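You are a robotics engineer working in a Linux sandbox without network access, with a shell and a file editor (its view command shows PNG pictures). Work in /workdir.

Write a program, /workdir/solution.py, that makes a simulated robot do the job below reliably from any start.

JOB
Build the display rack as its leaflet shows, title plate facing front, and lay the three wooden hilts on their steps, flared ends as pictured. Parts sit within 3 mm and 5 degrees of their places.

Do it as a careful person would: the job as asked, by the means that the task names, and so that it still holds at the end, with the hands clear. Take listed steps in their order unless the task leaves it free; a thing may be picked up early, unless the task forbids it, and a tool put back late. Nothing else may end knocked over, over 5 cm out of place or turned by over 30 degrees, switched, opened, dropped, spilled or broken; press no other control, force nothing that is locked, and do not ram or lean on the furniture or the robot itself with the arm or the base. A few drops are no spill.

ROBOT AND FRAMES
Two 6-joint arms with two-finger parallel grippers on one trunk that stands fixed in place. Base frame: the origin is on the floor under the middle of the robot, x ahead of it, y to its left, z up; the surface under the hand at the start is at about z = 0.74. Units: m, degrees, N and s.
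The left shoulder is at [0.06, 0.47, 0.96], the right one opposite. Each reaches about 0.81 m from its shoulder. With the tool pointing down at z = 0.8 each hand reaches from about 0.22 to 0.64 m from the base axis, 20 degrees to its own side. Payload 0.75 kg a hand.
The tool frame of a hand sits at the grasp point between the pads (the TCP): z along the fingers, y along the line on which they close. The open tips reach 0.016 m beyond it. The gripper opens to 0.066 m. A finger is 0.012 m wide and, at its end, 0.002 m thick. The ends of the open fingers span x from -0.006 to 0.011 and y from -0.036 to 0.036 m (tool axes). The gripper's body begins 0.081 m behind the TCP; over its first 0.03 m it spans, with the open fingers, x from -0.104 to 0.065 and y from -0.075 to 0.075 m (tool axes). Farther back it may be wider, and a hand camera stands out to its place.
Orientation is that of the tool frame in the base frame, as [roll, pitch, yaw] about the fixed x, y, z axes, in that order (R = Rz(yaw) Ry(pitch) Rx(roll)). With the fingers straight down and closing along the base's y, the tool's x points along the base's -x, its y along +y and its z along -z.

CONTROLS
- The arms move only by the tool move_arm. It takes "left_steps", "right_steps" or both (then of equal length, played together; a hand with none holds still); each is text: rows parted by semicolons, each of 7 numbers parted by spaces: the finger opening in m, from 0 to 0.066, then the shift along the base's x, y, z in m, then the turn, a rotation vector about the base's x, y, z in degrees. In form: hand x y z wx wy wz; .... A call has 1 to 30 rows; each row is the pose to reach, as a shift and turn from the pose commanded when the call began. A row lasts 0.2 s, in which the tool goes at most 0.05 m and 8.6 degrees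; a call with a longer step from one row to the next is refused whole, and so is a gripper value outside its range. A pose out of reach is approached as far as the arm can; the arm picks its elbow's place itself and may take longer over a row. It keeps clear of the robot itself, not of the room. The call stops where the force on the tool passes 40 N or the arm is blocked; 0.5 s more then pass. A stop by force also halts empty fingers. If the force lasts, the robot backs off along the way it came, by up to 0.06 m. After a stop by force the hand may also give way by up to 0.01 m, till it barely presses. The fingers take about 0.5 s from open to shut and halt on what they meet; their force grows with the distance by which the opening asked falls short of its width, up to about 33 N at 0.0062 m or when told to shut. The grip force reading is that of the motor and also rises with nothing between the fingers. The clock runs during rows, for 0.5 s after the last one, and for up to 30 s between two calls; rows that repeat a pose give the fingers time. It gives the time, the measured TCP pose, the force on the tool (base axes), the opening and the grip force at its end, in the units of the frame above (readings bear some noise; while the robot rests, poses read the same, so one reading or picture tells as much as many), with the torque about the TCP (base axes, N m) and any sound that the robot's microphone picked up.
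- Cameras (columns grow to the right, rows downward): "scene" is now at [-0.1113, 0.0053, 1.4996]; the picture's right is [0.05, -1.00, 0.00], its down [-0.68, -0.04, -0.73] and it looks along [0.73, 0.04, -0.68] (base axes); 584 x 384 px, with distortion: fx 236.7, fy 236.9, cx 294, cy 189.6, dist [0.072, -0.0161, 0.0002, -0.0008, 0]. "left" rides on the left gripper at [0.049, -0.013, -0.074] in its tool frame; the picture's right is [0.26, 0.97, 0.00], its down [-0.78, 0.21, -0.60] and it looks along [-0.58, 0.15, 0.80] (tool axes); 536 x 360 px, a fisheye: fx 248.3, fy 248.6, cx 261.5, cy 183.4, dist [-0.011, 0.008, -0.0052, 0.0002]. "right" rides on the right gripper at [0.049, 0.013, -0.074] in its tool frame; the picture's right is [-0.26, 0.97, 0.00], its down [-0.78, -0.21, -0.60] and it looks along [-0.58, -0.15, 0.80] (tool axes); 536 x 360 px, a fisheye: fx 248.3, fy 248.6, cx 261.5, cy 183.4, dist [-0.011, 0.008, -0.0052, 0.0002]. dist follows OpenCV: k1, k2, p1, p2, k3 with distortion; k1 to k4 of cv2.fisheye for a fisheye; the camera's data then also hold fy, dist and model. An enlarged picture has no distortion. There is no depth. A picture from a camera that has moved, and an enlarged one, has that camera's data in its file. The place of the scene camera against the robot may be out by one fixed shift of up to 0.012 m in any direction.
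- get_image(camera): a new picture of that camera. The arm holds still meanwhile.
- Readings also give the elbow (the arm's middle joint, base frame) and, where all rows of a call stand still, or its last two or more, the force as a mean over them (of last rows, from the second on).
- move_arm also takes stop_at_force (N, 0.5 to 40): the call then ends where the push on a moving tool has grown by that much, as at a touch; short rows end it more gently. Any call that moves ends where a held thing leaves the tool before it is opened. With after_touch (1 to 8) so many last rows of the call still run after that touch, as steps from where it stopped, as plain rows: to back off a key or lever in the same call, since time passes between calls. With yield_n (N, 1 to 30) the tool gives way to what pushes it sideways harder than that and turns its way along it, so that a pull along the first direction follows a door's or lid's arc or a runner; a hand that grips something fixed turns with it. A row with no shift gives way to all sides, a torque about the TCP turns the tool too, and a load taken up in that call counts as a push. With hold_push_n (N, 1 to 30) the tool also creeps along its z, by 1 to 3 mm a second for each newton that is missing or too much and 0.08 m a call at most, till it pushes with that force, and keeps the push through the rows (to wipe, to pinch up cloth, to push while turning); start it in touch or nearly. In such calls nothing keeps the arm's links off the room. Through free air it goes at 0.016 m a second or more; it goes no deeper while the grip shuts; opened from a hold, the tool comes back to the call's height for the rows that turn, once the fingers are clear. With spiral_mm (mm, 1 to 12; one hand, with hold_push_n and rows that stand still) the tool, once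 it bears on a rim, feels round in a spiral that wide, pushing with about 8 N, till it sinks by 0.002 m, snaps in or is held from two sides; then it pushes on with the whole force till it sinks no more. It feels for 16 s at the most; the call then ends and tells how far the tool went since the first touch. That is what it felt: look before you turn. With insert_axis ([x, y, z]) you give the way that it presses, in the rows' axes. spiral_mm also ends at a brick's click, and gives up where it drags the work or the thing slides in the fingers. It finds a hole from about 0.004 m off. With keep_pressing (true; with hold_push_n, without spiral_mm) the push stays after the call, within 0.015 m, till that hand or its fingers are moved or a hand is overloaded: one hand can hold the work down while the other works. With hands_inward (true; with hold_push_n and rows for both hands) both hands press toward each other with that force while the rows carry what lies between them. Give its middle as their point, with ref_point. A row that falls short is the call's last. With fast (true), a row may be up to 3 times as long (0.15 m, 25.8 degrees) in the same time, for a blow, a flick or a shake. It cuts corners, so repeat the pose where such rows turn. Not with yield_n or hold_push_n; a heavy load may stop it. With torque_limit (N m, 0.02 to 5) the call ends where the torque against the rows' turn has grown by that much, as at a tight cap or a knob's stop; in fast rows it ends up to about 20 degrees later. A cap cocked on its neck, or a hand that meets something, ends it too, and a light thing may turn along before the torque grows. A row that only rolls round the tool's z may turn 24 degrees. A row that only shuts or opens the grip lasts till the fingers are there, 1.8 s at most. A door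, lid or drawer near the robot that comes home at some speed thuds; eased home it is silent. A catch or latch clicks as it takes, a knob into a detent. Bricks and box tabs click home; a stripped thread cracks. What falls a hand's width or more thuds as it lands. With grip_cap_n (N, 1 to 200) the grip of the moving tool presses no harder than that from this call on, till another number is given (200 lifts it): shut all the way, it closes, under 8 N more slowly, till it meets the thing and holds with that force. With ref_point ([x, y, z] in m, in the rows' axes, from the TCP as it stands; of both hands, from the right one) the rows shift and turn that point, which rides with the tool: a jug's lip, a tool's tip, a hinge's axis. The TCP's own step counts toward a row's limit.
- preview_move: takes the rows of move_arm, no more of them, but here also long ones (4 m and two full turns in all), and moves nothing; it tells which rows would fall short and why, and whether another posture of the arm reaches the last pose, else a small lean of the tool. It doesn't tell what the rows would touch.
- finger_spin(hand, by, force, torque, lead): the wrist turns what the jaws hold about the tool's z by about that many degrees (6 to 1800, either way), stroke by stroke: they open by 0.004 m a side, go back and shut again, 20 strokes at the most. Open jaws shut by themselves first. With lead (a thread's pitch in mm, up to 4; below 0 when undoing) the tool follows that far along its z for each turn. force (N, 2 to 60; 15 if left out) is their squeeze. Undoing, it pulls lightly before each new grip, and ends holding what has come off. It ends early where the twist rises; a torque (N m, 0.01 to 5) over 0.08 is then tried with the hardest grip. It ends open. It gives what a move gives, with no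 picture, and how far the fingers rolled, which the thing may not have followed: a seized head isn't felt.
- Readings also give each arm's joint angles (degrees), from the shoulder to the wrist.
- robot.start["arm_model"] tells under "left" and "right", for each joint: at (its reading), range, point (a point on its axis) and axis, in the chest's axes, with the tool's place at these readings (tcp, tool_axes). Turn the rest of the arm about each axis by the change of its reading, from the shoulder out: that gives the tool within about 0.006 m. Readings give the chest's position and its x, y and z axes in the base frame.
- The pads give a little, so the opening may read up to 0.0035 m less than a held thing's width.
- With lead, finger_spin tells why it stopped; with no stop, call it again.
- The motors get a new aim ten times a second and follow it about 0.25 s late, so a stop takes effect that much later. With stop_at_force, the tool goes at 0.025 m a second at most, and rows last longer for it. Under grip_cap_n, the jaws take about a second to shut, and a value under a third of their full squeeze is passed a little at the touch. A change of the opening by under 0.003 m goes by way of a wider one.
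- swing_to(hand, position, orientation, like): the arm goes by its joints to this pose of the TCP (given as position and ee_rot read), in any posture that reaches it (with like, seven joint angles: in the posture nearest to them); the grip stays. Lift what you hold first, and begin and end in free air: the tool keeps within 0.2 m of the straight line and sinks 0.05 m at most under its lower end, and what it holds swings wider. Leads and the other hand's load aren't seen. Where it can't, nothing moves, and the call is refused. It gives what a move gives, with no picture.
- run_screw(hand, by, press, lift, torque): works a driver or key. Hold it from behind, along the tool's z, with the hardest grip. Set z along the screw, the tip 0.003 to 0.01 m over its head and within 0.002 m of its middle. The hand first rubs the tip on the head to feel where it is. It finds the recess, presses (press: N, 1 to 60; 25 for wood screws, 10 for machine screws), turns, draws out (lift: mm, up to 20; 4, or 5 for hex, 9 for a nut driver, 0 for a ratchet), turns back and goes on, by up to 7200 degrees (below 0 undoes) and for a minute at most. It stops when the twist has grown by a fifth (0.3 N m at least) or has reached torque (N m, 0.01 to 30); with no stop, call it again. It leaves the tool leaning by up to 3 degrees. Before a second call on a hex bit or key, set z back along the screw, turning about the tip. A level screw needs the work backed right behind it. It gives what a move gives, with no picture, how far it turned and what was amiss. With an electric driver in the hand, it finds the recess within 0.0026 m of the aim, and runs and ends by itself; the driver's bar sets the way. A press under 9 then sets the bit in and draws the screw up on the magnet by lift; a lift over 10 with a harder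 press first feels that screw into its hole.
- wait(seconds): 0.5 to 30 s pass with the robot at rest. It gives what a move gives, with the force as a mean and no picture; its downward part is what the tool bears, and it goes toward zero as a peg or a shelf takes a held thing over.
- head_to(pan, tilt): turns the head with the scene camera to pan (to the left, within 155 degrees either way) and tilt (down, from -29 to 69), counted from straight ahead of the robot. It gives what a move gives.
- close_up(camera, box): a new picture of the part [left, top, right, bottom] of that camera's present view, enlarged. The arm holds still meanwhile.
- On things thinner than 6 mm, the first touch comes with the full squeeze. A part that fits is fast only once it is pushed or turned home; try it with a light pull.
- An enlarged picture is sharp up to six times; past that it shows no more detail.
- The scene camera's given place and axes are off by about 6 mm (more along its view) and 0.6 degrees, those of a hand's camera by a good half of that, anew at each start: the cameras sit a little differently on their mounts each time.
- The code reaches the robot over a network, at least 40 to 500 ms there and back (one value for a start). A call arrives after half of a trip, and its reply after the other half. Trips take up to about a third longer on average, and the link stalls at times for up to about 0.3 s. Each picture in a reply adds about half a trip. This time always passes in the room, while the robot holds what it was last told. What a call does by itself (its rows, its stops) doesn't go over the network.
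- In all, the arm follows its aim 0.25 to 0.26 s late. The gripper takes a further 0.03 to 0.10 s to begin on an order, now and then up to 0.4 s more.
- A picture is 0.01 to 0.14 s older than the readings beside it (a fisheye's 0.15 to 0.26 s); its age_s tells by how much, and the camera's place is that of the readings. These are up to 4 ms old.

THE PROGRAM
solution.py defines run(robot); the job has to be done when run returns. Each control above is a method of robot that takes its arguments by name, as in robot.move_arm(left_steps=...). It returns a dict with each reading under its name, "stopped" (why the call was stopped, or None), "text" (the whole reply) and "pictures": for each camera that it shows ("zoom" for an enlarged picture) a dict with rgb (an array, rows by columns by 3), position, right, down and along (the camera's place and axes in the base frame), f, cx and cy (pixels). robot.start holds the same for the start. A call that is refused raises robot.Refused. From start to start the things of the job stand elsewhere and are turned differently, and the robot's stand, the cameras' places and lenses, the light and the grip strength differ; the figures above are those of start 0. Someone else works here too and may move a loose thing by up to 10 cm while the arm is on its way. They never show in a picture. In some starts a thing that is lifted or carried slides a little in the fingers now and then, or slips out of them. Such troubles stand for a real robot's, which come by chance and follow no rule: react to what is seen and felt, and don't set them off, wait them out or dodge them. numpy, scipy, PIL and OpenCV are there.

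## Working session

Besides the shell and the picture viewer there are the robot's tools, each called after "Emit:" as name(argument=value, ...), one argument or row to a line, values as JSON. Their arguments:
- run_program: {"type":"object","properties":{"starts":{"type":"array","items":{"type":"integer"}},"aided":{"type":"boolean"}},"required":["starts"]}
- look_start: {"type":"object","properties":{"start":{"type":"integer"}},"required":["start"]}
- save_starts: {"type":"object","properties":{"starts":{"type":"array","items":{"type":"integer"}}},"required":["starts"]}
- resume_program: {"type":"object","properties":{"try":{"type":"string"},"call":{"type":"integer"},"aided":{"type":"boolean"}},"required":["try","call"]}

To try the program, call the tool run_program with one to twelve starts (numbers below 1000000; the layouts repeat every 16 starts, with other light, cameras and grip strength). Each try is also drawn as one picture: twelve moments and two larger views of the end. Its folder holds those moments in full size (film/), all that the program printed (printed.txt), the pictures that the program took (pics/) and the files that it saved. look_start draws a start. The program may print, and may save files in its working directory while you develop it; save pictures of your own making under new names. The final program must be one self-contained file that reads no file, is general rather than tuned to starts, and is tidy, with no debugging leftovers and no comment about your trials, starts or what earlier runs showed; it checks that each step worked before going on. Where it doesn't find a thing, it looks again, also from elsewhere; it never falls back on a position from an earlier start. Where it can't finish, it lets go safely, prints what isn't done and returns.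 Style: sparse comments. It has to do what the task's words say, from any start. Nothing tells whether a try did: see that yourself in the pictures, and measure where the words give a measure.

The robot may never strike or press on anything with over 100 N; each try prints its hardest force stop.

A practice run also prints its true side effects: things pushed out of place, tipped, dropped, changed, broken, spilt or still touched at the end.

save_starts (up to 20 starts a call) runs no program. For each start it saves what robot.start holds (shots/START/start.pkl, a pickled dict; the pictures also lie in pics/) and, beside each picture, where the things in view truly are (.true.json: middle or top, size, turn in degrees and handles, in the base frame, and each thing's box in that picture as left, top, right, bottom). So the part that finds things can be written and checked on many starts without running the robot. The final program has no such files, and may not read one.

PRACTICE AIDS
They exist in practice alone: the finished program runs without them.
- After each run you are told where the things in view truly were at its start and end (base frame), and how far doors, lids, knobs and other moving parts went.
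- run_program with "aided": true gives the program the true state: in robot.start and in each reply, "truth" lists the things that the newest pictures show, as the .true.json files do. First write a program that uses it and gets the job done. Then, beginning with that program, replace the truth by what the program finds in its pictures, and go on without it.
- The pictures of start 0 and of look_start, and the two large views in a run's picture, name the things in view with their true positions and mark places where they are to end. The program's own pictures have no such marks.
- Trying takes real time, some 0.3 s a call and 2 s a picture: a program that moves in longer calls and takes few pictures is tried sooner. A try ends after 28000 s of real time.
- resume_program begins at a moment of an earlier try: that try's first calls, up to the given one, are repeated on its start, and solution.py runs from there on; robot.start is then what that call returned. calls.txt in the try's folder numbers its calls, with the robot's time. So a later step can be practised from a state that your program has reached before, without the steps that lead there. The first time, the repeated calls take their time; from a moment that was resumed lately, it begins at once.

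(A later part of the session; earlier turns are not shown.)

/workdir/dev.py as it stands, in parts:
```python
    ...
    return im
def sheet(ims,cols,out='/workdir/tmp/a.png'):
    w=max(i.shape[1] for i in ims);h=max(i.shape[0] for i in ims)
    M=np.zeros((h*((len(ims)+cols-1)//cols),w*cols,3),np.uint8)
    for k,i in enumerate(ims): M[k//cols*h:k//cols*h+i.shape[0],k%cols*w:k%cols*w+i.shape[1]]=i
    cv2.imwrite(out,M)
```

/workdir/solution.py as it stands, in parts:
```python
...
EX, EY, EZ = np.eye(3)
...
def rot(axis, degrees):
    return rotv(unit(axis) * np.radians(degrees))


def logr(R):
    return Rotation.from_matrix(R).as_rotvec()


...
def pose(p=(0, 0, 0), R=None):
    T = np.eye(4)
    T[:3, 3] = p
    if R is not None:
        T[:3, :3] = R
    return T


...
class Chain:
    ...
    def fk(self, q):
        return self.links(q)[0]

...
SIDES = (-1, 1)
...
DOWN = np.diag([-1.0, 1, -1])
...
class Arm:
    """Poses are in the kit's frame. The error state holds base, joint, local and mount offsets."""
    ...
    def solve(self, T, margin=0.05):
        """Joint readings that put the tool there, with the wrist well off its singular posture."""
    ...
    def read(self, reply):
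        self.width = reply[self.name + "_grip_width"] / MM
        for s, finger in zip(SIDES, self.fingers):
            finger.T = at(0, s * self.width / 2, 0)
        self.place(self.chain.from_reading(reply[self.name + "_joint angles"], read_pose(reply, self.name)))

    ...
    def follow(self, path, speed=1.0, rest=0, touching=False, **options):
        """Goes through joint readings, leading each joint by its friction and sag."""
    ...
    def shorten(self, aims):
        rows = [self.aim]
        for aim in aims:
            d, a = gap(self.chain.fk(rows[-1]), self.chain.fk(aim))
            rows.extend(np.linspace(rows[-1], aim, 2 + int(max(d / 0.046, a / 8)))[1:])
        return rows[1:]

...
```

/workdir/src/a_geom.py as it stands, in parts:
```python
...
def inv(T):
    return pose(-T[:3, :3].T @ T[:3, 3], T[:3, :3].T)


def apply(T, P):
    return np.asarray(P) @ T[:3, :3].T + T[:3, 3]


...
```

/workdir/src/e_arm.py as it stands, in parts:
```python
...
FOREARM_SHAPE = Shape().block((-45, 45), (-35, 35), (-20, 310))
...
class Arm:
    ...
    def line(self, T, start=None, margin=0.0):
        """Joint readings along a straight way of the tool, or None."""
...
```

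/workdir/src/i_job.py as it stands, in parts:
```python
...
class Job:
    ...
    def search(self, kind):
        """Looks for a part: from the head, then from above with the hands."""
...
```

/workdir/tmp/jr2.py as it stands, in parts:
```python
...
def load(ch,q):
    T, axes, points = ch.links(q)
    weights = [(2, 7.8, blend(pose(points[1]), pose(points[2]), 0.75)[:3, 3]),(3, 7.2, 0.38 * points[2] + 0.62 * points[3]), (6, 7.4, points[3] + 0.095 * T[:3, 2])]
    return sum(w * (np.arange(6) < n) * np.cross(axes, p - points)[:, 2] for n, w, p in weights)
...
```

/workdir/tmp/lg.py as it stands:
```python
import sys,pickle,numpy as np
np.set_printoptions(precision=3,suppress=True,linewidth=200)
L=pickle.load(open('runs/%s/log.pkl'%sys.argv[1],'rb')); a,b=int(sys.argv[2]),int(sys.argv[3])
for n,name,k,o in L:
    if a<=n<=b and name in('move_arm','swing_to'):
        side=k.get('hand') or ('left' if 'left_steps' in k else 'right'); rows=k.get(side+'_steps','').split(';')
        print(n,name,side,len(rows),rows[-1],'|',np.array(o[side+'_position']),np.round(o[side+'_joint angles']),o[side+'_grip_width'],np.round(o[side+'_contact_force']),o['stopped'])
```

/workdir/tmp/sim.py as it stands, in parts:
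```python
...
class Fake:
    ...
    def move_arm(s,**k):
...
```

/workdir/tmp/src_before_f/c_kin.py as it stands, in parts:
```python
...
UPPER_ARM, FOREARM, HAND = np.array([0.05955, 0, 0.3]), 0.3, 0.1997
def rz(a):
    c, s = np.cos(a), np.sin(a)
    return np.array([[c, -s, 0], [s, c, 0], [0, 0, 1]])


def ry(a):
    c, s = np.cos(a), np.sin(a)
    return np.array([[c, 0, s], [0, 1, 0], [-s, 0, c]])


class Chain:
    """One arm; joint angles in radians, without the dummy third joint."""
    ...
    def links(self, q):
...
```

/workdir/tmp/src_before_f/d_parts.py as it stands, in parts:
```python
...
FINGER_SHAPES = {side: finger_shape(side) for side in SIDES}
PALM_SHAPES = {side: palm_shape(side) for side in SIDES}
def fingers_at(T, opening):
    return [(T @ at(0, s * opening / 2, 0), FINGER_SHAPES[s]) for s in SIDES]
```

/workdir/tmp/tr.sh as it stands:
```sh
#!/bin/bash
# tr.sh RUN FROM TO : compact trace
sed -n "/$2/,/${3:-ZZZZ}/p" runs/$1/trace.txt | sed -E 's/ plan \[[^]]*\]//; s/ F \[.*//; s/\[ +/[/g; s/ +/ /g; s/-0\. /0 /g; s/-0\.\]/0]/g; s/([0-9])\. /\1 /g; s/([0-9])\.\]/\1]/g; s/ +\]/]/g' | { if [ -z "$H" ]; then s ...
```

View /workdir/runs/023_start29/film.png

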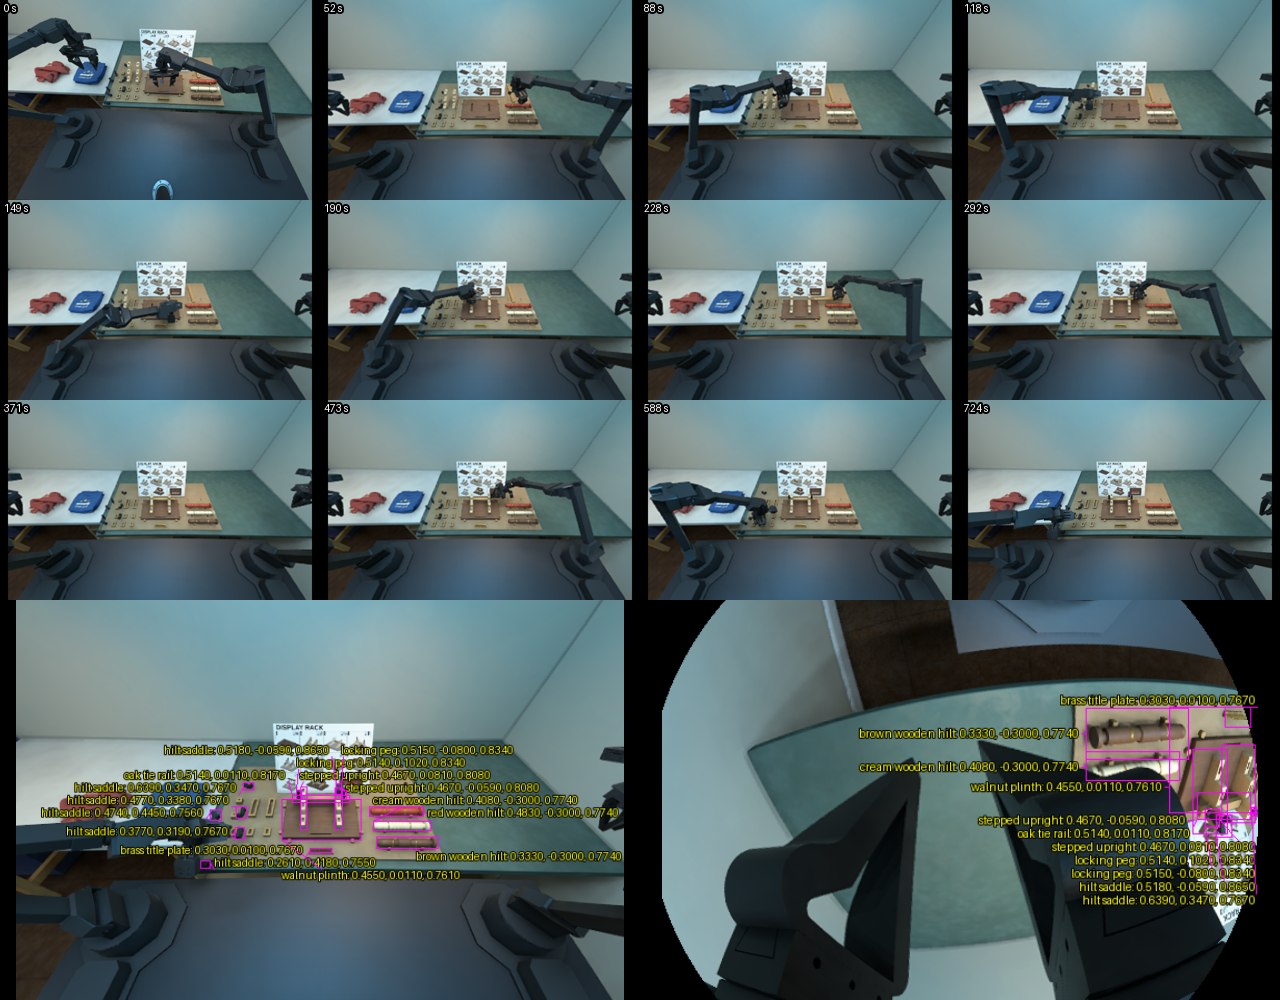

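```bash
cd /workdir; cat > exp/e7.py <<'EOF'

import pickle,time
def run(robot):
    arms={s:Arm(robot,s) for s in SIDES}
    for a in arms.values(): a.follow([a.rest])
    a=arms[1]; rng=np.random.default_rng(1); out=[]
    a.follow([a.solve(pose([0.36,0.3,1.0],DOWN))])
    def rows(qs):
        A=a.chain.fk(a.aim); R=[]
        for q in qs:
            T=a.chain.fk(q); R.append(" ".join("%.6f"%v for v in np.r_[0.03,T[:3,3]-A[:3,3],np.degrees(logr(T[:3,:3]@A[:3,:3].T))]))
        return ";".join(R)
    t=time.time()
    while len(out)<700 and time.time()-t<420:
        R=rot(EZ,rng.uniform(0,360))@rot(EY,rng.uniform(0,75))@rot(EZ,rng.uniform(0,360))@DOWN
        q=a.solve(pose([rng.uniform(.19,.42),rng.uniform(-.15,.6),rng.choice([.755,.77,.8,.86,.92])],R),0.02)
        if q is None: continue
        qs=np.linspace(a.aim,q,25)[1:]
        try: r=robot.preview_move(left_steps=rows(qs)); out.append((qs,{k:v for k,v in r.items() if k!='pictures'}))
        except robot.Refused as e: out.append((qs,{'text':'REFUSED %s'%e}))
    pickle.dump(out,open('prev.pkl','wb')); print(len(out))
    target=np.radians([44,8,156,-104,19,-35])
    qs=a.shorten(list(np.linspace(a.aim,target,20)[1:]))[:30]
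    r=robot.move_arm(left_steps=rows(qs)); print(r['text']); print({k:v for k,v in r.items() if k not in('text','pictures') and not k.startswith('right')}); print(a.chain.fk(qs[-1])[:3,3],np.degrees(qs[-1]))
    for k in range(2):
        r=robot.move_arm(left_steps="0.03 0 0 0.02 0 0 0"); print(r['text'][:300],r['left_position'])
EOF
./py - <<'EOF'
import glob
s=''.join(open(f).read() for f in sorted(glob.glob('/workdir/src/*.py')))+open('/workdir/exp/e7.py').read()
compile(s,'x','exec'); open('/workdir/solution.py','w').write(s)
EOF
```

```text
(no output)
```

Emit:
run_program(
  starts=[3],
)

```text
start 3: the program ran to its end; ended at 207 s after 708 calls; force stops 0; side effects: none; picture: runs/024_start3/film.png
truly, at the start (base frame, m): stepped upright middle [0.613, 0.225, 0.805], turned -90.0 degrees; stepped upright middle [0.613, 0.295, 0.805], turned -90.0 degrees; oak tie rail middle [0.639, -0.389, 0.759], turned 86.0 degrees; locking peg middle [0.363, 0.264, 0.77], turned -114.0 degrees; locking peg middle [0.411, 0.304, 0.782], turned -64.0 degrees; hilt saddle middle [0.582, 0.415, 0.767], turned 4.0 degrees; hilt saddle middle [0.473, 0.475, 0.748], turned 135.0 degrees; hilt saddle middle [0.391, 0.115, 0.767], turned 129.0 degrees; hilt saddle middle [0.694, 0.371, 0.767], turned -55.0 degrees; hilt saddle middle [0.459, 0.292, 0.768], turned -152.0 degrees; hilt saddle middle [0.584, 0.33, 0.767], turned 81.0 degrees; brass title plate middle [0.403, 0.01, 0.767], turned -90.0 degrees; cream wooden hilt middle [0.508, -0.3, 0.774], turned -90.0 degrees; red wooden hilt middle [0.583, -0.3, 0.774], turned -90.0 degrees; brown wooden hilt middle [0.433, -0.3, 0.774], turned -90.0 degrees; walnut plinth middle [0.556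, 0.01, 0.761], turned -90.0 degrees
truly, at the end (base frame, m): stepped upright middle [0.613, 0.225, 0.805], turned -90.0 degrees; stepped upright middle [0.613, 0.295, 0.805], turned -90.0 degrees; oak tie rail middle [0.639, -0.389, 0.759], turned 86.0 degrees; locking peg middle [0.363, 0.264, 0.77], turned -114.0 degrees; locking peg middle [0.411, 0.304, 0.782], turned -64.0 degrees; hilt saddle middle [0.582, 0.415, 0.767], turned 4.0 degrees; hilt saddle middle [0.473, 0.475, 0.748], turned 135.0 degrees; hilt saddle middle [0.391, 0.115, 0.767], turned 129.0 degrees; hilt saddle middle [0.694, 0.371, 0.767], turned -55.0 degrees; hilt saddle middle [0.459, 0.292, 0.768], turned -152.0 degrees; hilt saddle middle [0.584, 0.33, 0.767], turned 81.0 degrees; brass title plate middle [0.403, 0.01, 0.767], turned -90.0 degrees; cream wooden hilt middle [0.508, -0.3, 0.774], turned -90.0 degrees; red wooden hilt middle [0.583, -0.3, 0.774], turned -90.0 degrees; brown wooden hilt middle [0.433, -0.3, 0.774], turned -90.0 degrees; walnut plinth middle [0.556, 0.01, 0.761], turned -90.0 degrees
700
time: 205.3
left_position: [0.3529, 0.3456, 0.828]
left_ee_rot: [161.2, -33.3, 44.3]
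left_contact_force: [0.5, 1.3, 2.5]
left_torque: [0.04, -0.06, 0.09]
left_grip_width: 0.0301
left_finger_force: 0.0
left_joint angles: [41.0, 6.2, 0.0, 146.3, -85.0, 29.7, -22.7]
left_elbow: [0.1295, 0.4095, 1.253]
right_position: [0.1984, -0.6185, 1.0801]
right_ee_rot: [-179.9, 0.1, 179.8]
right_contact_force: [0.1, 0.1, -0.3]
right_torque: [0.02, 0.01, -0.01]
right_grip_width: 0.0661
right_finger_force: 0.1
right_joint angles: [-47.0, -29.5, 0.0, 113.9, 0.0, 95.5, -46.9]
right_elbow: [-0.0053, -0.3998, 1.2497]
left joints allow a turn about the tool's z of: [150.0, -200.0]
chest position: [0.0001, -0.0, 0.96]
chest axes: [[1.0, 0.0, 0.0], [0.0, 1.0, 0.0], [0.0, 0.0, 1.0]]
head pan, tilt: [9.1, 54.8]
{'stopped': None, 'time': 205.3, 'left_position': [0.3529, 0.3456, 0.828], 'left_ee_rot': [161.2, -33.3, 44.3], 'left_contact_force': [0.5, 1.3, 2.5], 'left_torque': [0.04, -0.06, 0.09], 'left_grip_width': 0.0301, 'left_finger_force': 0.0, 'left_joint angles': [41.0, 6.2, 0.0, 146.3, -85.0, 29.7, -22.7], 'left_elbow': [0.1295, 0.4095, 1.253], "left joints allow a turn about the tool's z of": [150.0, -200.0], 'chest position': [0.0001, -0.0, 0.96], 'chest axes': [[1.0, 0.0, 0.0], [0.0, 1.0, 0.0], [0.0, 0.0, 1.0]], 'head pan, tilt': [9.1, 54.8]}
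[0.35318915 0.34366369 0.82862413] [ 41.39452215   6.18981893 146.14006707 -84.86421053  29.86003602
 -23.06496946]
time: 206.2
left_position: [0.3486, 0.3484, 0.8403]
left_ee_rot: [162.8, -33.2, 43.0]
left_contact_force: [1.1, 0.2, -3.7]
left_torque: [-0.11, 0.04, -0.02]
left_grip_width: 0.0301
left_finger_force: 0.1
left_joint angles: [41.0, 2.6, 0.0, 146.3, -76.9, 30.2, -32.4]
left_elbow: [0.1156, 0.4197, 1.25 [0.3486, 0.3484, 0.8403]
time: 207.3
left_position: [0.3479, 0.3489, 0.8596]
left_ee_rot: [163.0, -33.1, 43.1]
left_contact_force: [0.3, -0.3, -4.4]
left_torque: [-0.12, -0.03, -0.01]
left_grip_width: 0.0301
left_finger_force: 0.0
left_joint angles: [41.1, -1.7, 0.0, 145.5, -68.2, 31.9, -42.3]
left_elbow: [0.097, 0.4365, 1. [0.3479, 0.3489, 0.8596]
```

```bash
cd /workdir; ./py - <<'EOF'
import pickle,re,collections
P=pickle.load(open('runs/024_start3/prev.pkl','rb'))
C=collections.Counter(); ex={}
for qs,r in P:
    k=re.sub(r'-?[\d.]+','#',r['text'].split('\n')[0])[:60]+str(len(r['text'])//100); C[k]+=1; ex.setdefault(k,r)
for k,c in C.most_common(7): print(c,ex[k]['text'][:900],'\n   keys',list(ex[k].keys())[:8],'\n')
EOF
```

```text
516 every row is in reach 
   keys ['stopped', 'text', 'every row is in reach'] 

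20 left hand would fall short: row 24 (row 24: the arm would meet the robot's body; short by 0.008 m and 1.0 degrees; no clear posture reaches the last pose from here; it does with the tool turned by [-13.0, 5.0, -6.0] degrees about the base axes) 
   keys ['stopped', 'text', 'left hand would fall short'] 

16 left hand would fall short: row 23, 24 (row 23: the arm would meet the robot's body; short by 0.006 m and 154.0 degrees; no clear posture reaches the last pose from here; it does with the tool turned by [-13.0, -7.0, -3.0] degrees about the base axes) 
   keys ['stopped', 'text', 'left hand would fall short'] 

13 left hand would fall short: row 18, 19, 20, 21, 22, 23, 24 (row 18: joint 6 at its end (1 is at the shoulder); short by 0.003 m and 67.0 degrees; another posture of the arm reaches the last pose) 
   keys ['stopped', 'text', 'left hand would fall short'] 

11 left hand would fall short: row 21, 22, 23, 24 (row 21: joint 6 at its end (1 is at the shoulder); short by 0.004 m and 57.0 degrees; another posture of the arm reaches the last pose) 
   keys ['stopped', 'text', 'left hand would fall short'] 

10 left hand would fall short: row 24 (row 24: joint 6 at its end (1 is at the shoulder); short by 0.003 m and 29.0 degrees; another posture of the arm reaches the last pose) 
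   keys ['stopped', 'text', 'left hand would fall short'] 

10 left hand would fall short: row 22, 23, 24 (row 22: joint 6 at its end (1 is at the shoulder); short by 0.003 m and 63.0 degrees; another posture of the arm reaches the last pose) 
   keys ['stopped', 'text', 'left hand would fall short'] 
```

```bash
cd /workdir; cat > tmp/sc.py <<'EOF'
from dev import *
import re,collections
P=pickle.load(open('runs/024_start3/prev.pkl','rb'))
st=pickle.load(open('shots/3/start.pkl','rb')); ch=Chain(st['arm_model']['left'],st['chest position'])
free=[];hit=[];C=collections.Counter()
for qs,r in P:
    m=re.search(r'\(row (\d+): ([^;]*);',r['text']); k=int(m.group(1))-1 if m else 24
    why=m.group(2) if m else r['text'][:30]; C[why]+=1
    if 'REFUSED' in why: continue
    flip=np.flatnonzero(qs[:,4]<0.1); f=flip[0] if len(flip) else 24
    free+=list(qs[max(0,min(k,f)-3):min(k,f)])
    if m and 'joint' not in why and k<f: hit.append((qs[k],why,qs[k-1]))
if __name__=='__main__':
  print(C)
  for q,why,_ in sorted(hit,key=lambda h:(h[1],h[0][2])):
    T,ax,pts=ch.links(q); H=np.vstack([apply(X,s.points) for X,s in fingers_at(T,30)+[(T,PALM_SHAPES[1])]]); low=H[np.argmin(H[:,0])]
    print(why[-12:],np.degrees(q).round().astype(int),'tcp',(T[:3,3]*1000).round().astype(int),'wrist',(pts[3]*1000).round().astype(int),'rear',(low*1000).round().astype(int))
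EOF
./py tmp/sc.py | awk 'NR==1 || NR%2==0'
```

```text
Counter({'every row is in reach': 516, "the arm would meet the robot's body": 94, 'joint 6 at its end (1 is at the shoulder)': 63, 'joint 4 at its end (1 is at the shoulder)': 17, "the arm can't take that pose from this posture": 6, 'joint 2 at its end (1 is at the shoulder)': 3, 'the arm is stretched': 1})
this posture [ 45  16 112 -99  43 -62] tcp [515 212 981] wrist [ 329  206 1052] rear [ 337  234 1006]
this posture [  19   34  128  -77   76 -110] tcp [389 557 829] wrist [355 369 888] rear [248 463 843]
this posture [ -4  19 144  75  60 119] tcp [298 320 828] wrist [299 488 936] rear [175 422 888]
is stretched [  61   41   56   11   65 -128] tcp [322 -72 926] wrist [ 323   -1 1112] rear [ 200  -43 1040]
robot's body [ 77  64  42 -11  91 -82] tcp [220 -33 770] wrist [196 -98 958] rear [ 85 -86 859]
robot's body [ 58  66  53  31 102 -51] tcp [210  38 755] wrist [358  -6 882] rear [188  43 758]
robot's body [ 74  58  60 -20 101 160] tcp [243  77 782] wrist [211 -59 924] rear [151   1 831]
robot's body [ 78  53  67 -33  56 128] tcp [264 -63 769] wrist [171 -54 945] rear [148 -50 905]
robot's body [ 70  49  70   5  64 -28] tcp [224 -23 769] wrist [242 -26 968] rear [154 -43 845]
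robot's body [ 72  42  76  -1  60 -44] tcp [225 -16 800] wrist [ 220  -14 1000] rear [144  -5 900]
robot's body [  63   53   81   -8  105 -111] tcp [229 195 784] wrist [282  32 886] rear [142  64 848]
robot's body [ 78  44  90 -50  74 158] tcp [293  92 800] wrist [159  14 927] rear [150  22 882]
robot's body [ 67  44  94 136  40 -15] tcp [ 218 -139  864] wrist [235  54 914] rear [153 -57 850]
robot's body [ 74  37  95 -43  80 -48] tcp [296 144 835] wrist [186  38 965] rear [151  55 821]
robot's body [ 67  33 102   2  44 -31] tcp [224  71 770] wrist [228  77 970] rear [148  56 842]
robot's body [ 70  30 102 -12  50  19] tcp [235  87 789] wrist [207  72 986] rear [144  63 877]
robot's body [ 75  32 104 -56  68 -44] tcp [311 128 841] wrist [169  67 967] rear [150  77 820]
robot's body [ 67  27 107   0  45 120] tcp [220  94 790] wrist [220  97 990] rear [144 119 892]
robot's body [ 89  31 110 -54  84  37] tcp [224 153 864] wrist [ 64  74 954] rear [ 62 114 930]
robot's body [ 71  26 114 -28  37  75] tcp [241 114 780] wrist [182 114 970] rear [152 109 840]
robot's body [ 52  37 119 -20  88  22] tcp [226 370 805] wrist [275 194 887] rear [170 281 819]
robot's body [ 60  28 121 118  43  57] tcp [198  -3 848] wrist [235 170 941] rear [133  70 888]
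robot's body [ 58  29 125 138  43 -29] tcp [237  11 836] wrist [232 190 924] rear [165 118 846]
robot's body [ 65  22 127 -61  62 -50] tcp [325 270 835] wrist [197 180 959] rear [162 224 822]
robot's body [ 72  21 129 -39  73  54] tcp [238 305 832] wrist [155 173 958] rear [130 199 928]
robot's body [ 79  25 134 -98  48 137] tcp [272 148 808] wrist [115 185 926] rear [111 171 882]
robot's body [ 67  14 134 -41  13 130] tcp [231 147 800] wrist [174 204 983] rear [146 206 946]
robot's body [ 64  36 135 -72  67  30] tcp [315 343 784] wrist [178 227 871] rear [173 273 867]
robot's body [ 46  35 136 126  70  34] tcp [220  84 825] wrist [247 275 875] rear [151 159 853]
robot's body [ -12   21  137   14   67 -124] tcp [208 455 803] wrist [330 529 943] rear [185 453 801]
robot's body [ 51  28 139 128  63   5] tcp [198  79 846] wrist [226 267 907] rear [130 151 884]
robot's body [ 43  10 140  12  35 122] tcp [226 283 790] wrist [252 292 988] rear [160 261 870]
robot's body [ 31  12 140  52  46  39] tcp [215 246 813] wrist [283 337 977] rear [166 307 884]
robot's body [ 43  29 143 128  70 -11] tcp [227 116 845] wrist [236 308 897] rear [151 186 865]
robot's body [ -2  15 144  33  58  55] tcp [211 383 803] wrist [303 478 952] rear [176 454 873]
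robot's body [  48   30  146  153   43 -152] tcp [253 163 755] wrist [210 302 892] rear [157 205 831]
robot's body [-45  14 148  47  71  87] tcp [244 459 848] wrist [217 629 950] rear [106 547 896]
robot's body [  61   30  150 -141   69   62] tcp [330 224 818] wrist [158 293 890] rear [155 266 843]
robot's body [ -50   41  150   92   73 -112] tcp [320 485 794] wrist [176 610 852] rear [171 581 816]
robot's body [ 31  36 151 -95  73 -42] tcp [326 531 807] wrist [219 374 869] rear [163 485 787]
robot's body [ -31    7  152  -12   20 -111] tcp [229 589 770] wrist [234 576 969] rear [155 560 840]
robot's body [ 21  11 153  79  35 103] tcp [230 285 794] wrist [246 400 956] rear [118 376 884]
robot's body [  27   49  154 -103   74   55] tcp [294 560 770] wrist [191 402 837] rear [173 517 789]
robot's body [ 12  -6 155  38  30 113] tcp [244 368 818] wrist [ 237  433 1007] rear [138 471 903]
robot's body [  0 -30 160   0  48 119] tcp [202 471 860] wrist [ 192  471 1059] rear [115 564 973]
robot's body [-53 -28 160  39  63 -29] tcp [215 489 889] wrist [ 140  577 1052] rear [112 556 931]
robot's body [-43  19 161  96  41 -67] tcp [275 492 774] wrist [174 577 924] rear [155 523 812]
robot's body [  65   25  161 -131   66  153] tcp [291 294 812] wrist [122 337 908] rear [123 331 862]
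robot's body [  1  25 163 129  57 -34] tcp [287 337 787] wrist [200 469 910] rear [173 366 842]
robot's body [ 71  -1 169 -76  59 153] tcp [249 434 860] wrist [ 98 361 968] rear [ 92 392 935]
robot's body [ -1  25 171 158  73 -73] tcp [309 403 811] wrist [156 472 919] rear [154 432 896]
```

```bash
cd /workdir; grep -n "class Obstacles" -A48 src/a_geom.py; grep -n "def solid\b\|def block\|def solid(" -A7 src/a_geom.py; cat > tmp/sc2.py <<'EOF'
from dev import *
exec(open('tmp/sc.py').read().split("if __name__")[0])
from scipy.optimize import minimize
hit=[h for h in hit if 'body' in h[1]]
rng=np.random.default_rng(0)
def dense(shape):
    out=[]
    for s in shape.solids:
        V=s.points; out.append(V); i,j=rng.integers(len(V),size=(2,60)); t=rng.random((60,1)); out.append(V[i]*t+V[j]*(1-t))
    return np.vstack(out)
D={id(s):dense(s) for s in (PALM_SHAPES[1],FINGER_SHAPES[1],FINGER_SHAPES[-1],FOREARM_SHAPE)}
def pts(q):
    T,ax,p=ch.links(q); up=rz(ch.way*q[0])@ry(q[1])
    H=np.vstack([apply(X,D[id(s)]) for X,s in fingers_at(T,30)+[(T,PALM_SHAPES[1])]]); F=apply(pose(ch.shoulder+up@UPPER_ARM,up@ry(q[2])),D[id(FOREARM_SHAPE)])
    return H,F,(H-ch.shoulder)@up
X=[pts(q) for q in free]+[pts(h[0]) for h in hit]; y=np.r_[np.zeros(len(free)),np.ones(len(hit))]
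H=np.array([x[0] for x in X]);F=np.array([x[1] for x in X]);U=np.array([x[2] for x in X])
pickle.dump((H,F,U,y,np.array(free+[h[0] for h in hit])),open('tmp/sc.pkl','wb'))
im=np.full((900,1400,3),255,np.uint8)
A=np.concatenate([H,F],1)
for P,lab in zip(A[y==0],y):
    mid=P[np.abs(P[:,1]-0.47)>0.22]
    for p in mid[mid[:,0]<0.3]: cv2.circle(im,(int(p[0]*2000),int((1.15-p[2])*2000)),1,(0,120,0),-1)
    low=P[(P[:,2]<0.93)&(P[:,2]>0.85)]
    for p in low[low[:,0]<0.3]: cv2.circle(im,(int(700+p[0]*1200),int((0.7-p[1])*1000)),1,(120,0,0),-1)
    low=P[(P[:,2]<0.83)]
    for p in low[low[:,0]<0.3]: cv2.circle(im,(int(1000+p[0]*1200),int((0.7-p[1])*1000)),1,(0,0,160),-1)
for k in range(0,31,5):
    cv2.line(im,(k*20,0),(k*20,900),(200,200,200)); cv2.putText(im,str(k),(k*20,12),0,.4,(0,0,0))
    for o in (700,1000): cv2.line(im,(o+k*12,0),(o+k*12,900),(200,200,200)); cv2.putText(im,str(k),(o+k*12,12),0,.4,(0,0,0))
for z in range(75,115,5): cv2.line(im,(0,(115-z)*20),(600,(115-z)*20),(200,200,200)); cv2.putText(im,str(z),(0,(115-z)*20),0,.4,(0,0,0))
for z in range(-20,70,10): cv2.putText(im,str(z),(680,(70-z)*10),0,.4,(0,0,0))
cv2.imwrite('tmp/a.png',im)
EOF
rm -f tmp/a.png; ./py tmp/sc2.py
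```

```text
267:class Obstacles:
268-    def __init__(self, solids):
269-        self.solids = solids
270-        self.n = np.vstack([s.n for s in solids])
271-        self.d = np.concatenate([s.d for s in solids])
272-        self.first = np.cumsum([0] + [len(s.d) for s in solids[:-1]])
273-
274-    def clearance(self, placed, enough=30 * MM, floor=-1.0):
275-        """The least distance to shapes at poses, or about so; gives up below the floor."""
276-        for T, shape in placed:
277-            for solid in shape.solids:
278-                rough = np.maximum.reduceat(self.n @ apply(T, solid.centre) + self.d, self.first) - solid.radius
279-                near = np.flatnonzero(rough < enough)
280-                mine = solid.moved(T) if len(near) else None
281-                for i in near[np.argsort(rough[near])]:
282-                    other = self.solids[i]
283-                    if mine.distance(other.centre) - other.radius < enough:
284-                        enough = min(enough, other.distance(mine.skin).min(), mine.distance(other.skin).min())
285-                        if enough < floor:
286-                            return enough
287-        return enough
288-
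289-
290-def solids_of(placed):
291-    return [solid.moved(T) for T, shape in placed for solid in shape.solids]
292-
293-
294-def carried(sigma, X):
295-    """The covariance of a pose at X in a frame whose own pose has that spread."""
296-    A = np.kron(np.eye(2), X[:3, :3].T)
297-    A[:3, 3:] = X[:3, :3].T @ np.cross(np.eye(3), X[:3, 3]).T
298-    return A @ np.diag(np.square(sigma)) @ A.T
119:    def blocks(self, eye, P, grow):
120-        ray = P - eye
121-        s = np.clip(ray @ (self.centre - eye) / (ray * ray).sum(1), 0, 1)
122-        near = np.linalg.norm(eye + s[:, None] * ray - self.centre, axis=1) < self.radius + 2 * abs(grow)
123-        if near.any():
124-            rate = ray[near] @ self.n.T
125-            rate[np.abs(rate) < 1e-12] = 1e-12
126-            t = (grow - self.d - self.n @ eye) / rate
--
157:    def solid(self, points):
158-        self.solids.append(Convex(np.asarray(points, float) * MM))
159-        return self
160-
161:    def block(self, x, y, z):
162-        return self.solid(list(itertools.product(x, y, z)))
163-
164-    def faceted(self, points, bevel):
165-        for a, b, n1, n2 in self.solid(points).solids[-1].ridges:
166-            self.edge(a / MM, b / MM, n1, n2, bevel)
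167-        return self
168-
```

View /workdir/tmp/a.png

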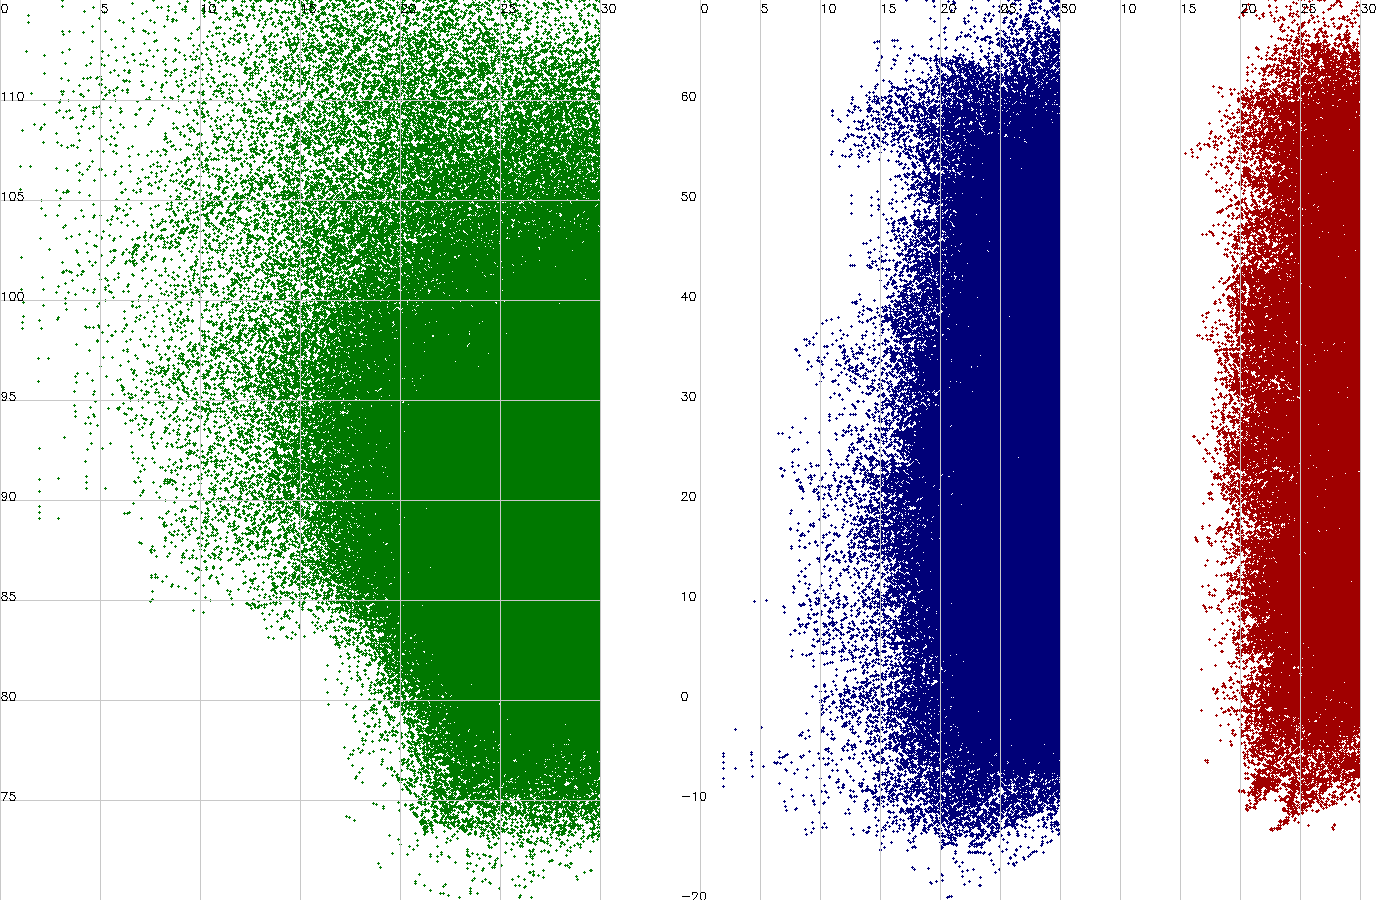

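```bash
cd /workdir; cat > tmp/sc3.py <<'EOF'
from dev import *
from scipy.optimize import minimize
H,F,U,y,Q=pickle.load(open('tmp/sc.pkl','rb')); A=np.concatenate([H,F],1)*1000; U=U*1000
def box(P,x,z):
    d=np.stack([P[...,0]-x,P[...,2]-z],-1); return (np.linalg.norm(np.maximum(d,0),axis=-1)+np.minimum(d.max(-1),0)).min(1)
def parts(p):
    a=box(A,p[0],p[1]); r=np.hypot(A[...,0]-60,A[...,1]-470); Hh=H*1000
    r=np.hypot(Hh[...,0]-60,Hh[...,1]-470); d=np.stack([r-p[2],Hh[...,2]-p[3]],-1); b=(np.linalg.norm(np.maximum(d,0),axis=-1)+np.minimum(d.max(-1),0)).min(1)
    d=np.stack([r-p[4],Hh[...,2]-p[5]],-1); c=(np.linalg.norm(np.maximum(d,0),axis=-1)+np.minimum(d.max(-1),0)).min(1)
    return a,b,c
def loss(p):
    d=np.min(parts(p),0)-20; return (np.logaddexp(0,np.where(y,d,-d)/4)*np.where(y,8,1)).sum()
r=minimize(loss,[150,830,50,990,90,880],method='Nelder-Mead',options=dict(maxfev=260,initial_simplex=np.vstack([[150,830,50,990,90,880],[150,830,50,990,90,880]+15*np.eye(6)]))); p=r.x; print(p.round(),r.fun)
a,b,c=parts(p); d=np.min([a,b,c],0)
print('hits',np.sort(d[y==1]).round()[-30:]); print('free',np.sort(d[y==0]).round()[:80:2])
for i in np.argsort(-d*y)[:6]: print(np.degrees(Q[i]).round(),a[i].round(),b[i].round(),c[i].round())
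EOF
./py tmp/sc3.py
```

```text
[171. 816.  29. 991. 101. 872.] 505.4661053867649
hits [13. 14. 14. 14. 14. 14. 15. 15. 15. 15. 15. 15. 16. 17. 17. 17. 18. 18. 18. 19. 19. 20. 21. 21. 22. 22. 25. 33. 40. 43.]
free [-16.  -8.  -2.  -2.   2.   2.   3.   4.   4.   6.   7.   8.   8.   9.   9.  10.  10.  10.  10.  11.  11.  11.  12.  12.  12.  12.  14.  14.  14.  14.  15.  15.  16.  16.  17.  17.  17.  17.  18.
  18.]
[  65.   39.   92.  -11.   87. -116.] 43.0 298.0 225.0
[  57.   24.  120.    5.   38. -132.] 40.0 242.0 171.0
[  52.    7.  140.   -3.   33. -133.] 33.0 143.0 77.0
[-53. -28. 160.  39.  63. -29.] 61.0 52.0 25.0
[ 43.  10. 140.  12.  35. 122.] 22.0 140.0 69.0
[ 62.  28. 102.  14.  55. -25.] 22.0 321.0 250.0
```

```bash
cd /workdir; cat > tmp/sc4.py <<'EOF'
exec(open('tmp/sc3.py').read().split('def loss')[0])
st=pickle.load(open('shots/3/start.pkl','rb')); ch=Chain(st['arm_model']['left'],st['chest position'])
p=[171,816,29,991,101,872]; a,b,c=parts(p); d=np.min([a,b,c],0)
for i in list(np.argsort(-d*y)[:8])+list(np.argsort(d+1000*y)[:5]):
    T=ch.fk(Q[i]); P=A[i]; e=np.stack([P[:,0]-p[0],P[:,2]-p[1]],-1); k=np.argmin(np.linalg.norm(np.maximum(e,0),axis=-1)+np.minimum(e.max(-1),0))
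    print(y[i],np.degrees(Q[i]).round(),a[i].round(),c[i].round(),'near',P[k].round(),'in tool',(apply(inv(T),P[k]/1000)*1000).round(),'-x in tool',-T[0,:3].round(2),'tcp',(T[:3,3]*1000).round())
EOF
./py tmp/sc4.py
```

```text
1.0 [  65.   39.   92.  -11.   87. -116.] 43.0 226.0 near [214.  74. 819.] in tool [-26.  75. -70.] -x in tool [-0.99  0.12  0.07] tcp [243. 175. 806.]
1.0 [  57.   24.  120.    5.   38. -132.] 40.0 171.0 near [211. 134. 820.] in tool [-28.  40. -48.] -x in tool [-0.99  0.09  0.05] tcp [240. 171. 770.]
1.0 [  52.    7.  140.   -3.   33. -133.] 33.0 77.0 near [199. 228. 833.] in tool [-20.  40. -34.] -x in tool [-0.99  0.12 -0.03] tcp [225. 265. 800.]
1.0 [-53. -28. 160.  39.  63. -29.] 62.0 26.0 near [205. 485. 867.] in tool [ 8. 17. 16.] -x in tool [ 0.69  0.62 -0.38] tcp [215. 489. 889.]
1.0 [ 43.  10. 140.  12.  35. 122.] 22.0 69.0 near [192. 303. 823.] in tool [-18.  38. -30.] -x in tool [0.01 0.99 0.13] tcp [226. 283. 790.]
1.0 [ 62.  28. 102.  14.  55. -25.] 22.0 250.0 near [193.  96. 819.] in tool [ 12. -26.  -4.] -x in tool [ 0.21 -0.96  0.21] tcp [219.  89. 809.]
1.0 [  61.   61.   70.   -5.  116. -118.] 22.0 216.0 near [164.  68. 838.] in tool [-111.   25.  -92.] -x in tool [-0.9   0.23  0.37] tcp [235. 182. 780.]
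1.0 [  5.   6. 147.  22.  49.  96.] 21.0 28.0 near [192. 401. 816.] in tool [-9. 25. -3.] -x in tool [-0.35  0.87  0.35] tcp [216. 399. 804.]
0.0 [-43.  40. 148.  82.  60.  16.] -16.0 21.0 near [155. 546. 729.] in tool [-121.   25. -117.] -x in tool [-0.57  0.69 -0.44] tcp [293. 453. 761.]
0.0 [ 62.  40. 125. -59.  70. -42.] -10.0 104.0 near [161. 264. 737.] in tool [-121.  -25. -117.] -x in tool [-0.62 -0.58 -0.53] tcp [312. 335. 769.]
0.0 [  65.   50.  111. -123.   59.   38.] -7.0 252.0 near [164. 160. 804.] in tool [ -12.  -34. -244.] -x in tool [-0.4  -0.11 -0.91] tcp [394.  87. 755.]
0.0 [ 33.  31. 143. -59.  51. -49.] -6.0 40.0 near [165. 364. 779.] in tool [-121.  -25. -117.] -x in tool [-0.72 -0.69 -0.09] tcp [279. 488. 755.]
0.0 [ 60.  37. 105.  87.  16. 112.] -2.0 259.0 near [169. 114. 810.] in tool [-121.   25. -117.] -x in tool [-0.66  0.75 -0.05] tcp [273. -14. 770.]
```

```bash
cd /workdir; ./py - <<'EOF'
import pickle,collections
for s in (48,34,22,29):
    L=pickle.load(open('runs/023_start%d/log.pkl'%s,'rb')); std=set(pickle.load(open('shots/3/start.pkl','rb')).keys()); n=0
    for c,name,k,o in L:
        ex={a:b for a,b in o.items() if a not in std and 'allow' not in a and 'mean' not in a}
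        if ex and name in('move_arm','swing_to'):
            n+=1
            if n<5: print(s,c,name,str(ex)[:330])
    print(s,n)
EOF
```

```text
48 232 move_arm {'left hand out of reach, approached as far as the arm can': "row 18 (row 18: the arm would meet the robot's body; short by 0.007 m and 3.0 degrees)"}
48 237 move_arm {'left hand out of reach, approached as far as the arm can': 'row 15 (row 15: joint 5 at its end (1 is at the shoulder); short by 0.011 m and 5.0 degrees)'}
48 2
34 497 move_arm {'right hand out of reach, approached as far as the arm can': "row 1 (row 1: the arm would meet the robot's body; short by 0.004 m and 2.0 degrees)"}
34 498 move_arm {'right hand out of reach, approached as far as the arm can': "row 1 (row 1: the arm would meet the robot's body; short by 0.007 m and 2.0 degrees)"}
34 499 move_arm {'right hand out of reach, approached as far as the arm can': "row 3 (row 3: the arm would meet the robot's body; short by 0.003 m and 0.0 degrees)"}
34 554 move_arm {'left hand out of reach, approached as far as the arm can': "row 4 (row 4: the arm would meet the robot's body; short by 0.012 m and 0.0 degrees)"}
34 4
22 278 move_arm {'right hand out of reach, approached as far as the arm can': "row 4 (row 4: the arm would meet the robot's body; short by 0.003 m and 0.0 degrees)"}
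22 326 move_arm {'left hand out of reach, approached as far as the arm can': "row 2 (row 2: the arm would meet the robot's body; short by 0.007 m and 8.0 degrees)"}
22 329 move_arm {'left hand out of reach, approached as far as the arm can': "row 19 (row 19: the arm would meet the robot's body; short by 0.005 m and 5.0 degrees)"}
22 330 move_arm {'left hand out of reach, approached as far as the arm can': "row 2 (row 2: the arm would meet the robot's body; short by 0.004 m and 3.0 degrees)"}
22 18
29 374 move_arm {'left hand out of reach, approached as far as the arm can': "row 7 (row 7: the arm would meet the robot's body; short by 0.02 m and 0.0 degrees)"}
29 376 move_arm {'left hand out of reach, approached as far as the arm can': "row 3 (row 3: the arm would meet the robot's body; short by 0.007 m and 0.0 degrees)"}
29 378 move_arm {'left hand out of reach, approached as far as the arm can': "row 3 (row 3: the arm would meet the robot's body; short by 0.005 m and 0.0 degrees)"}
29 380 move_arm {'left hand out of reach, approached as far as the arm can': "row 4 (row 4: the arm would meet the robot's body; short by 0.013 m and 1.0 degrees)"}
29 4
```

```bash
cd /workdir; tmp/tr.sh 023_start48 '===== right peg' | head -30; ./py tmp/lg.py 023_start48 231 238; tmp/tr.sh 023_start22 '===== right peg' '===== left peg' | grep -v inch
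```

```text
===== right peg 218
-- state 218 right peg t=370
 look 222 l q0.76/689 cam [-1.9 -1 0.6] | peg m0.81 0.81/56 [-0.3 -0.3 -0.1 -0.6 0.9 0]
 look 224 l q0.76/577 cam [-0.6 0.3 -0.5] | peg m0.80 0.80/48 [0.1 -0.1 0.3 0.2 -0.1 0]
 close_on 224 left peg tilt 44 az 62 camz -1.0 at [0 1 52] w 14.8 centre [-118.2 246.9 30.1]
 closed 228 width 13.5 off [0.11 1.09 -0.61 0.2 -0.04 -0.21]
 look 231 l q0.78/655 cam [-1.6 -0.5 0.8] | peg m0.76 0.76/25 [0.7 -0.8 1.1 0.1 -0.6 0.3]
-- state 231 right peg t=405
 hand_over 231 [-55 -86 130] tilt 78 az -76 camz -0.5
 look 234 l q0.61/307 cam [0.9 -0.5 -0.2] | peg m0.55 0.57/24 [0.4 0 0.2 0.4 -1.6 0]
 TROUBLE 234 the right arm doesn't reach that far [0.2, 13.3]
-- state 234 right peg t=416
 hand_over 234 [-55 -86 129] tilt 77 az -76 camz -0.6
 look 236 l q0.81/204 cam [-0.5 -0.5 -0.3] | peg m0.75 0.75/27 [-1.4 -2.4 1.3 -4.5 3.2 0.2]
 TROUBLE 236 the right arm doesn't reach that far [0.2, 13.3]
 put_down 236
 TROUBLE 240 the left arm refuses: row 9 steps farther than a row can; nothing moved [0.2, 13.2]
232 move_arm left 30 0.000000 -0.073805 -0.290137 0.012151 -74.900900 60.225466 122.884223 | [0.197 0.166 0.849] [ 49.  19.   0. 114.  31.  68. -46.] 0.0133 [8. 4. 0.] None
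233 move_arm left 9 0.000000 0.089514 0.001805 -0.001015 -5.677672 15.753545 28.414208 | [0.265 0.161 0.848] [ 33.  28.   0. 110.  50.  73. -45.] 0.0133 [-5.  3.  3.] None
235 move_arm left 22 0.000000 0.025495 -0.000922 -0.009263 -2.632843 15.399993 19.029668 | [0.295 0.156 0.841] [ 27.  34.   0. 112.  65.  75. -42.] 0.0133 [ 2. -1.  2.] None
237 move_arm left 20 0.000000 0.117582 0.150171 0.073131 -17.151016 41.911907 -16.543614 | [0.377 0.275 0.896] [ 12.  53.   0.  78.  51. 125. -36.] 0.0133 [-8.  2.  2.] None
238 move_arm left 30 0.000000 -0.008060 0.018341 0.007670 -18.980512 -36.034485 -8.122488 | [0.369 0.294 0.904] [ 11.  39.   0.  86.  37. 111. -74.] 0.0132 [-7.  1.  1.] None
===== right peg 206
-- state 206 right peg t=441
 look 210 l q0.77/380 cam [1.5 -0.6 0.1] | peg m0.78 0.78/54 [0.1 0 -0.2 -0.6 0.6 0]
 look 212 l q0.79/336 cam [0.8 -0.6 0.1] | peg m0.85 0.85/46 [-0.1 0 0 0.4 -0.4 0]
 close_on 212 left peg tilt 45 az 75 camz -1.0 at [0 1 52] w 14.8 centre [75.6 382 29.9]
 closed 216 width 13.3 off [0.35 1.42 -0.2 0.1 0 -0.19]
 look 219 l q0.80/300 cam [1.3 -0.7 -0.1] | peg m0.71 0.84/21 [-0.2 0.1 -0.3 0.3 0.4 0]
-- state 219 right peg t=475
 hand_over 219 [-56 -82 106] tilt 54 az -109 camz -0.9
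 look 222 l q0.68/617 cam [-1 -0.6 -0.2] | peg m0.78 0.78/25 [0.8 0.6 0.3 -1.4 0.2 0.2]
 look 224 r q0.72/587 cam [1.3 0.2 -0.1] | peg m0.85 0.85/52 [-0.1 -0.8 1.5 0.3 -0.8 0]
 look 226 r q0.73/494 cam [1.8 -0.2 -0.5] | peg m0.77 0.77/44 [0.1 -0.4 -1.3 0.7 -0.4 0]
 close_on 226 right peg tilt 44 az 117 camz -1.0 at [0 -1 22] w 20.8 centre [-46.6 -80.2 136.4]
 closed 230 width 19.4 off [0 0.86 -0.27 -0.1 0.27 -0.09]
 look 235 r q0.71/505 cam [1.1 -0.9 -0.3] | peg m0.74 0.74/44 [0.3 -1.2 -1.1 -0.3 1 -0.1]
-- state 235 right peg t=525
 set_in 235 right peg right tilt 45 az 91 camz -1.0 [36 43 79 56 44 84]
 look 238 r q0.76/617 0.77/874 cam [1.3 -0.3 -0.2] | peg m0.61 0.74/45 0.48/44 [0.1 -0.1 -0.2 -0.4 0.3 0]| host 0.92/265 [13.9 -69.4 19.3] roll 0.1
 look 242 r q0.74/640 0.78/863 cam [1.4 -0.5 -0.3] | peg m0.59 0.68/46 0.50/43 [0 -0.1 0 -0.1 0.3 0]| host 0.92/350 [14 -69.4 19.2] roll 0.2
 PUSH 245 h -4.5->-6.7 aim [0 0 0] err [-2.1 -0.9 0] rot [-0.3 -0.3 -0.2]
 look 249 r q0.77/654 0.78/787 cam [1.2 -0.4 -0.4] | peg m0.48 0.54/47 0.40/31 [0.2 0.2 -0.5 0.3 0.5 -0.1]| host 0.91/423 [14 -69.4 19.2] roll 0.2
 look 253 r q0.77/672 0.78/795 cam [1.5 -0.3 0] | peg m0.52 0.55/52 0.48/36 [0.3 0 0.2 0.7 2.2 0]| host 0.90/421 [14 -69 19.6] roll -2.1
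 look 257 r q0.77/675 0.77/782 cam [1.2 -0.3 -0.4] | peg m0.52 0.57/53 0.45/35 [0 -0.1 0 0.8 0.9 0]| host 0.91/416 [13.9 -68.9 20] roll -2.7
 home 257 False [0.07 0.23 4.16 -0.44 0.9 0.32] w 19.5
 look 262 r q0.75/712 0.79/872 cam [1.1 -0.5 -0.3] | peg m0.68 0.71/54 0.63/44 [-0.2 -0.3 0.1 -0.4 0.3 0.1]| host 0.91/288 [13.8 -69.1 19.9] roll -2.1
 look 268 r q0.72/702 0.77/855 cam [0.8 -0.7 -0.5] | peg m0.13 0.27/64 0.22/41 [1 0.6 -1.9 0.3 1.8 -0.2]| host 0.92/342 [13.6 -69.4 19.7] roll -0.3
 TROUBLE 268 the peg can't be seen in the fingers [19.5, 27.1]
-- state 268 right peg t=579
 set_in 268 right peg right tilt 51 az 90 camz -1.0 [34 43 83 68 43 71]
 look 271 r q0.72/665 0.77/876 cam [1.6 -0.5 0] | peg m0.23 0.31/59 0.31/48 [0.2 0.4 -0.9 -1.7 -1.2 -0.1]| host 0.91/245 [13.7 -69.6 19.4] roll 0.1
 look 275 r q0.72/693 0.76/863 cam [1.3 -0.2 -0.1] | peg m0.18 0.41/66 0.23/44 [-0.6 -0.1 2.5 -1.8 0.3 0.1]| host 0.91/346 [13.8 -69.6 19.2] roll 0.0
 TROUBLE 275 the peg can't be seen in the fingers [19.5, 27.1]
 put_down 275
===== left peg 281
```

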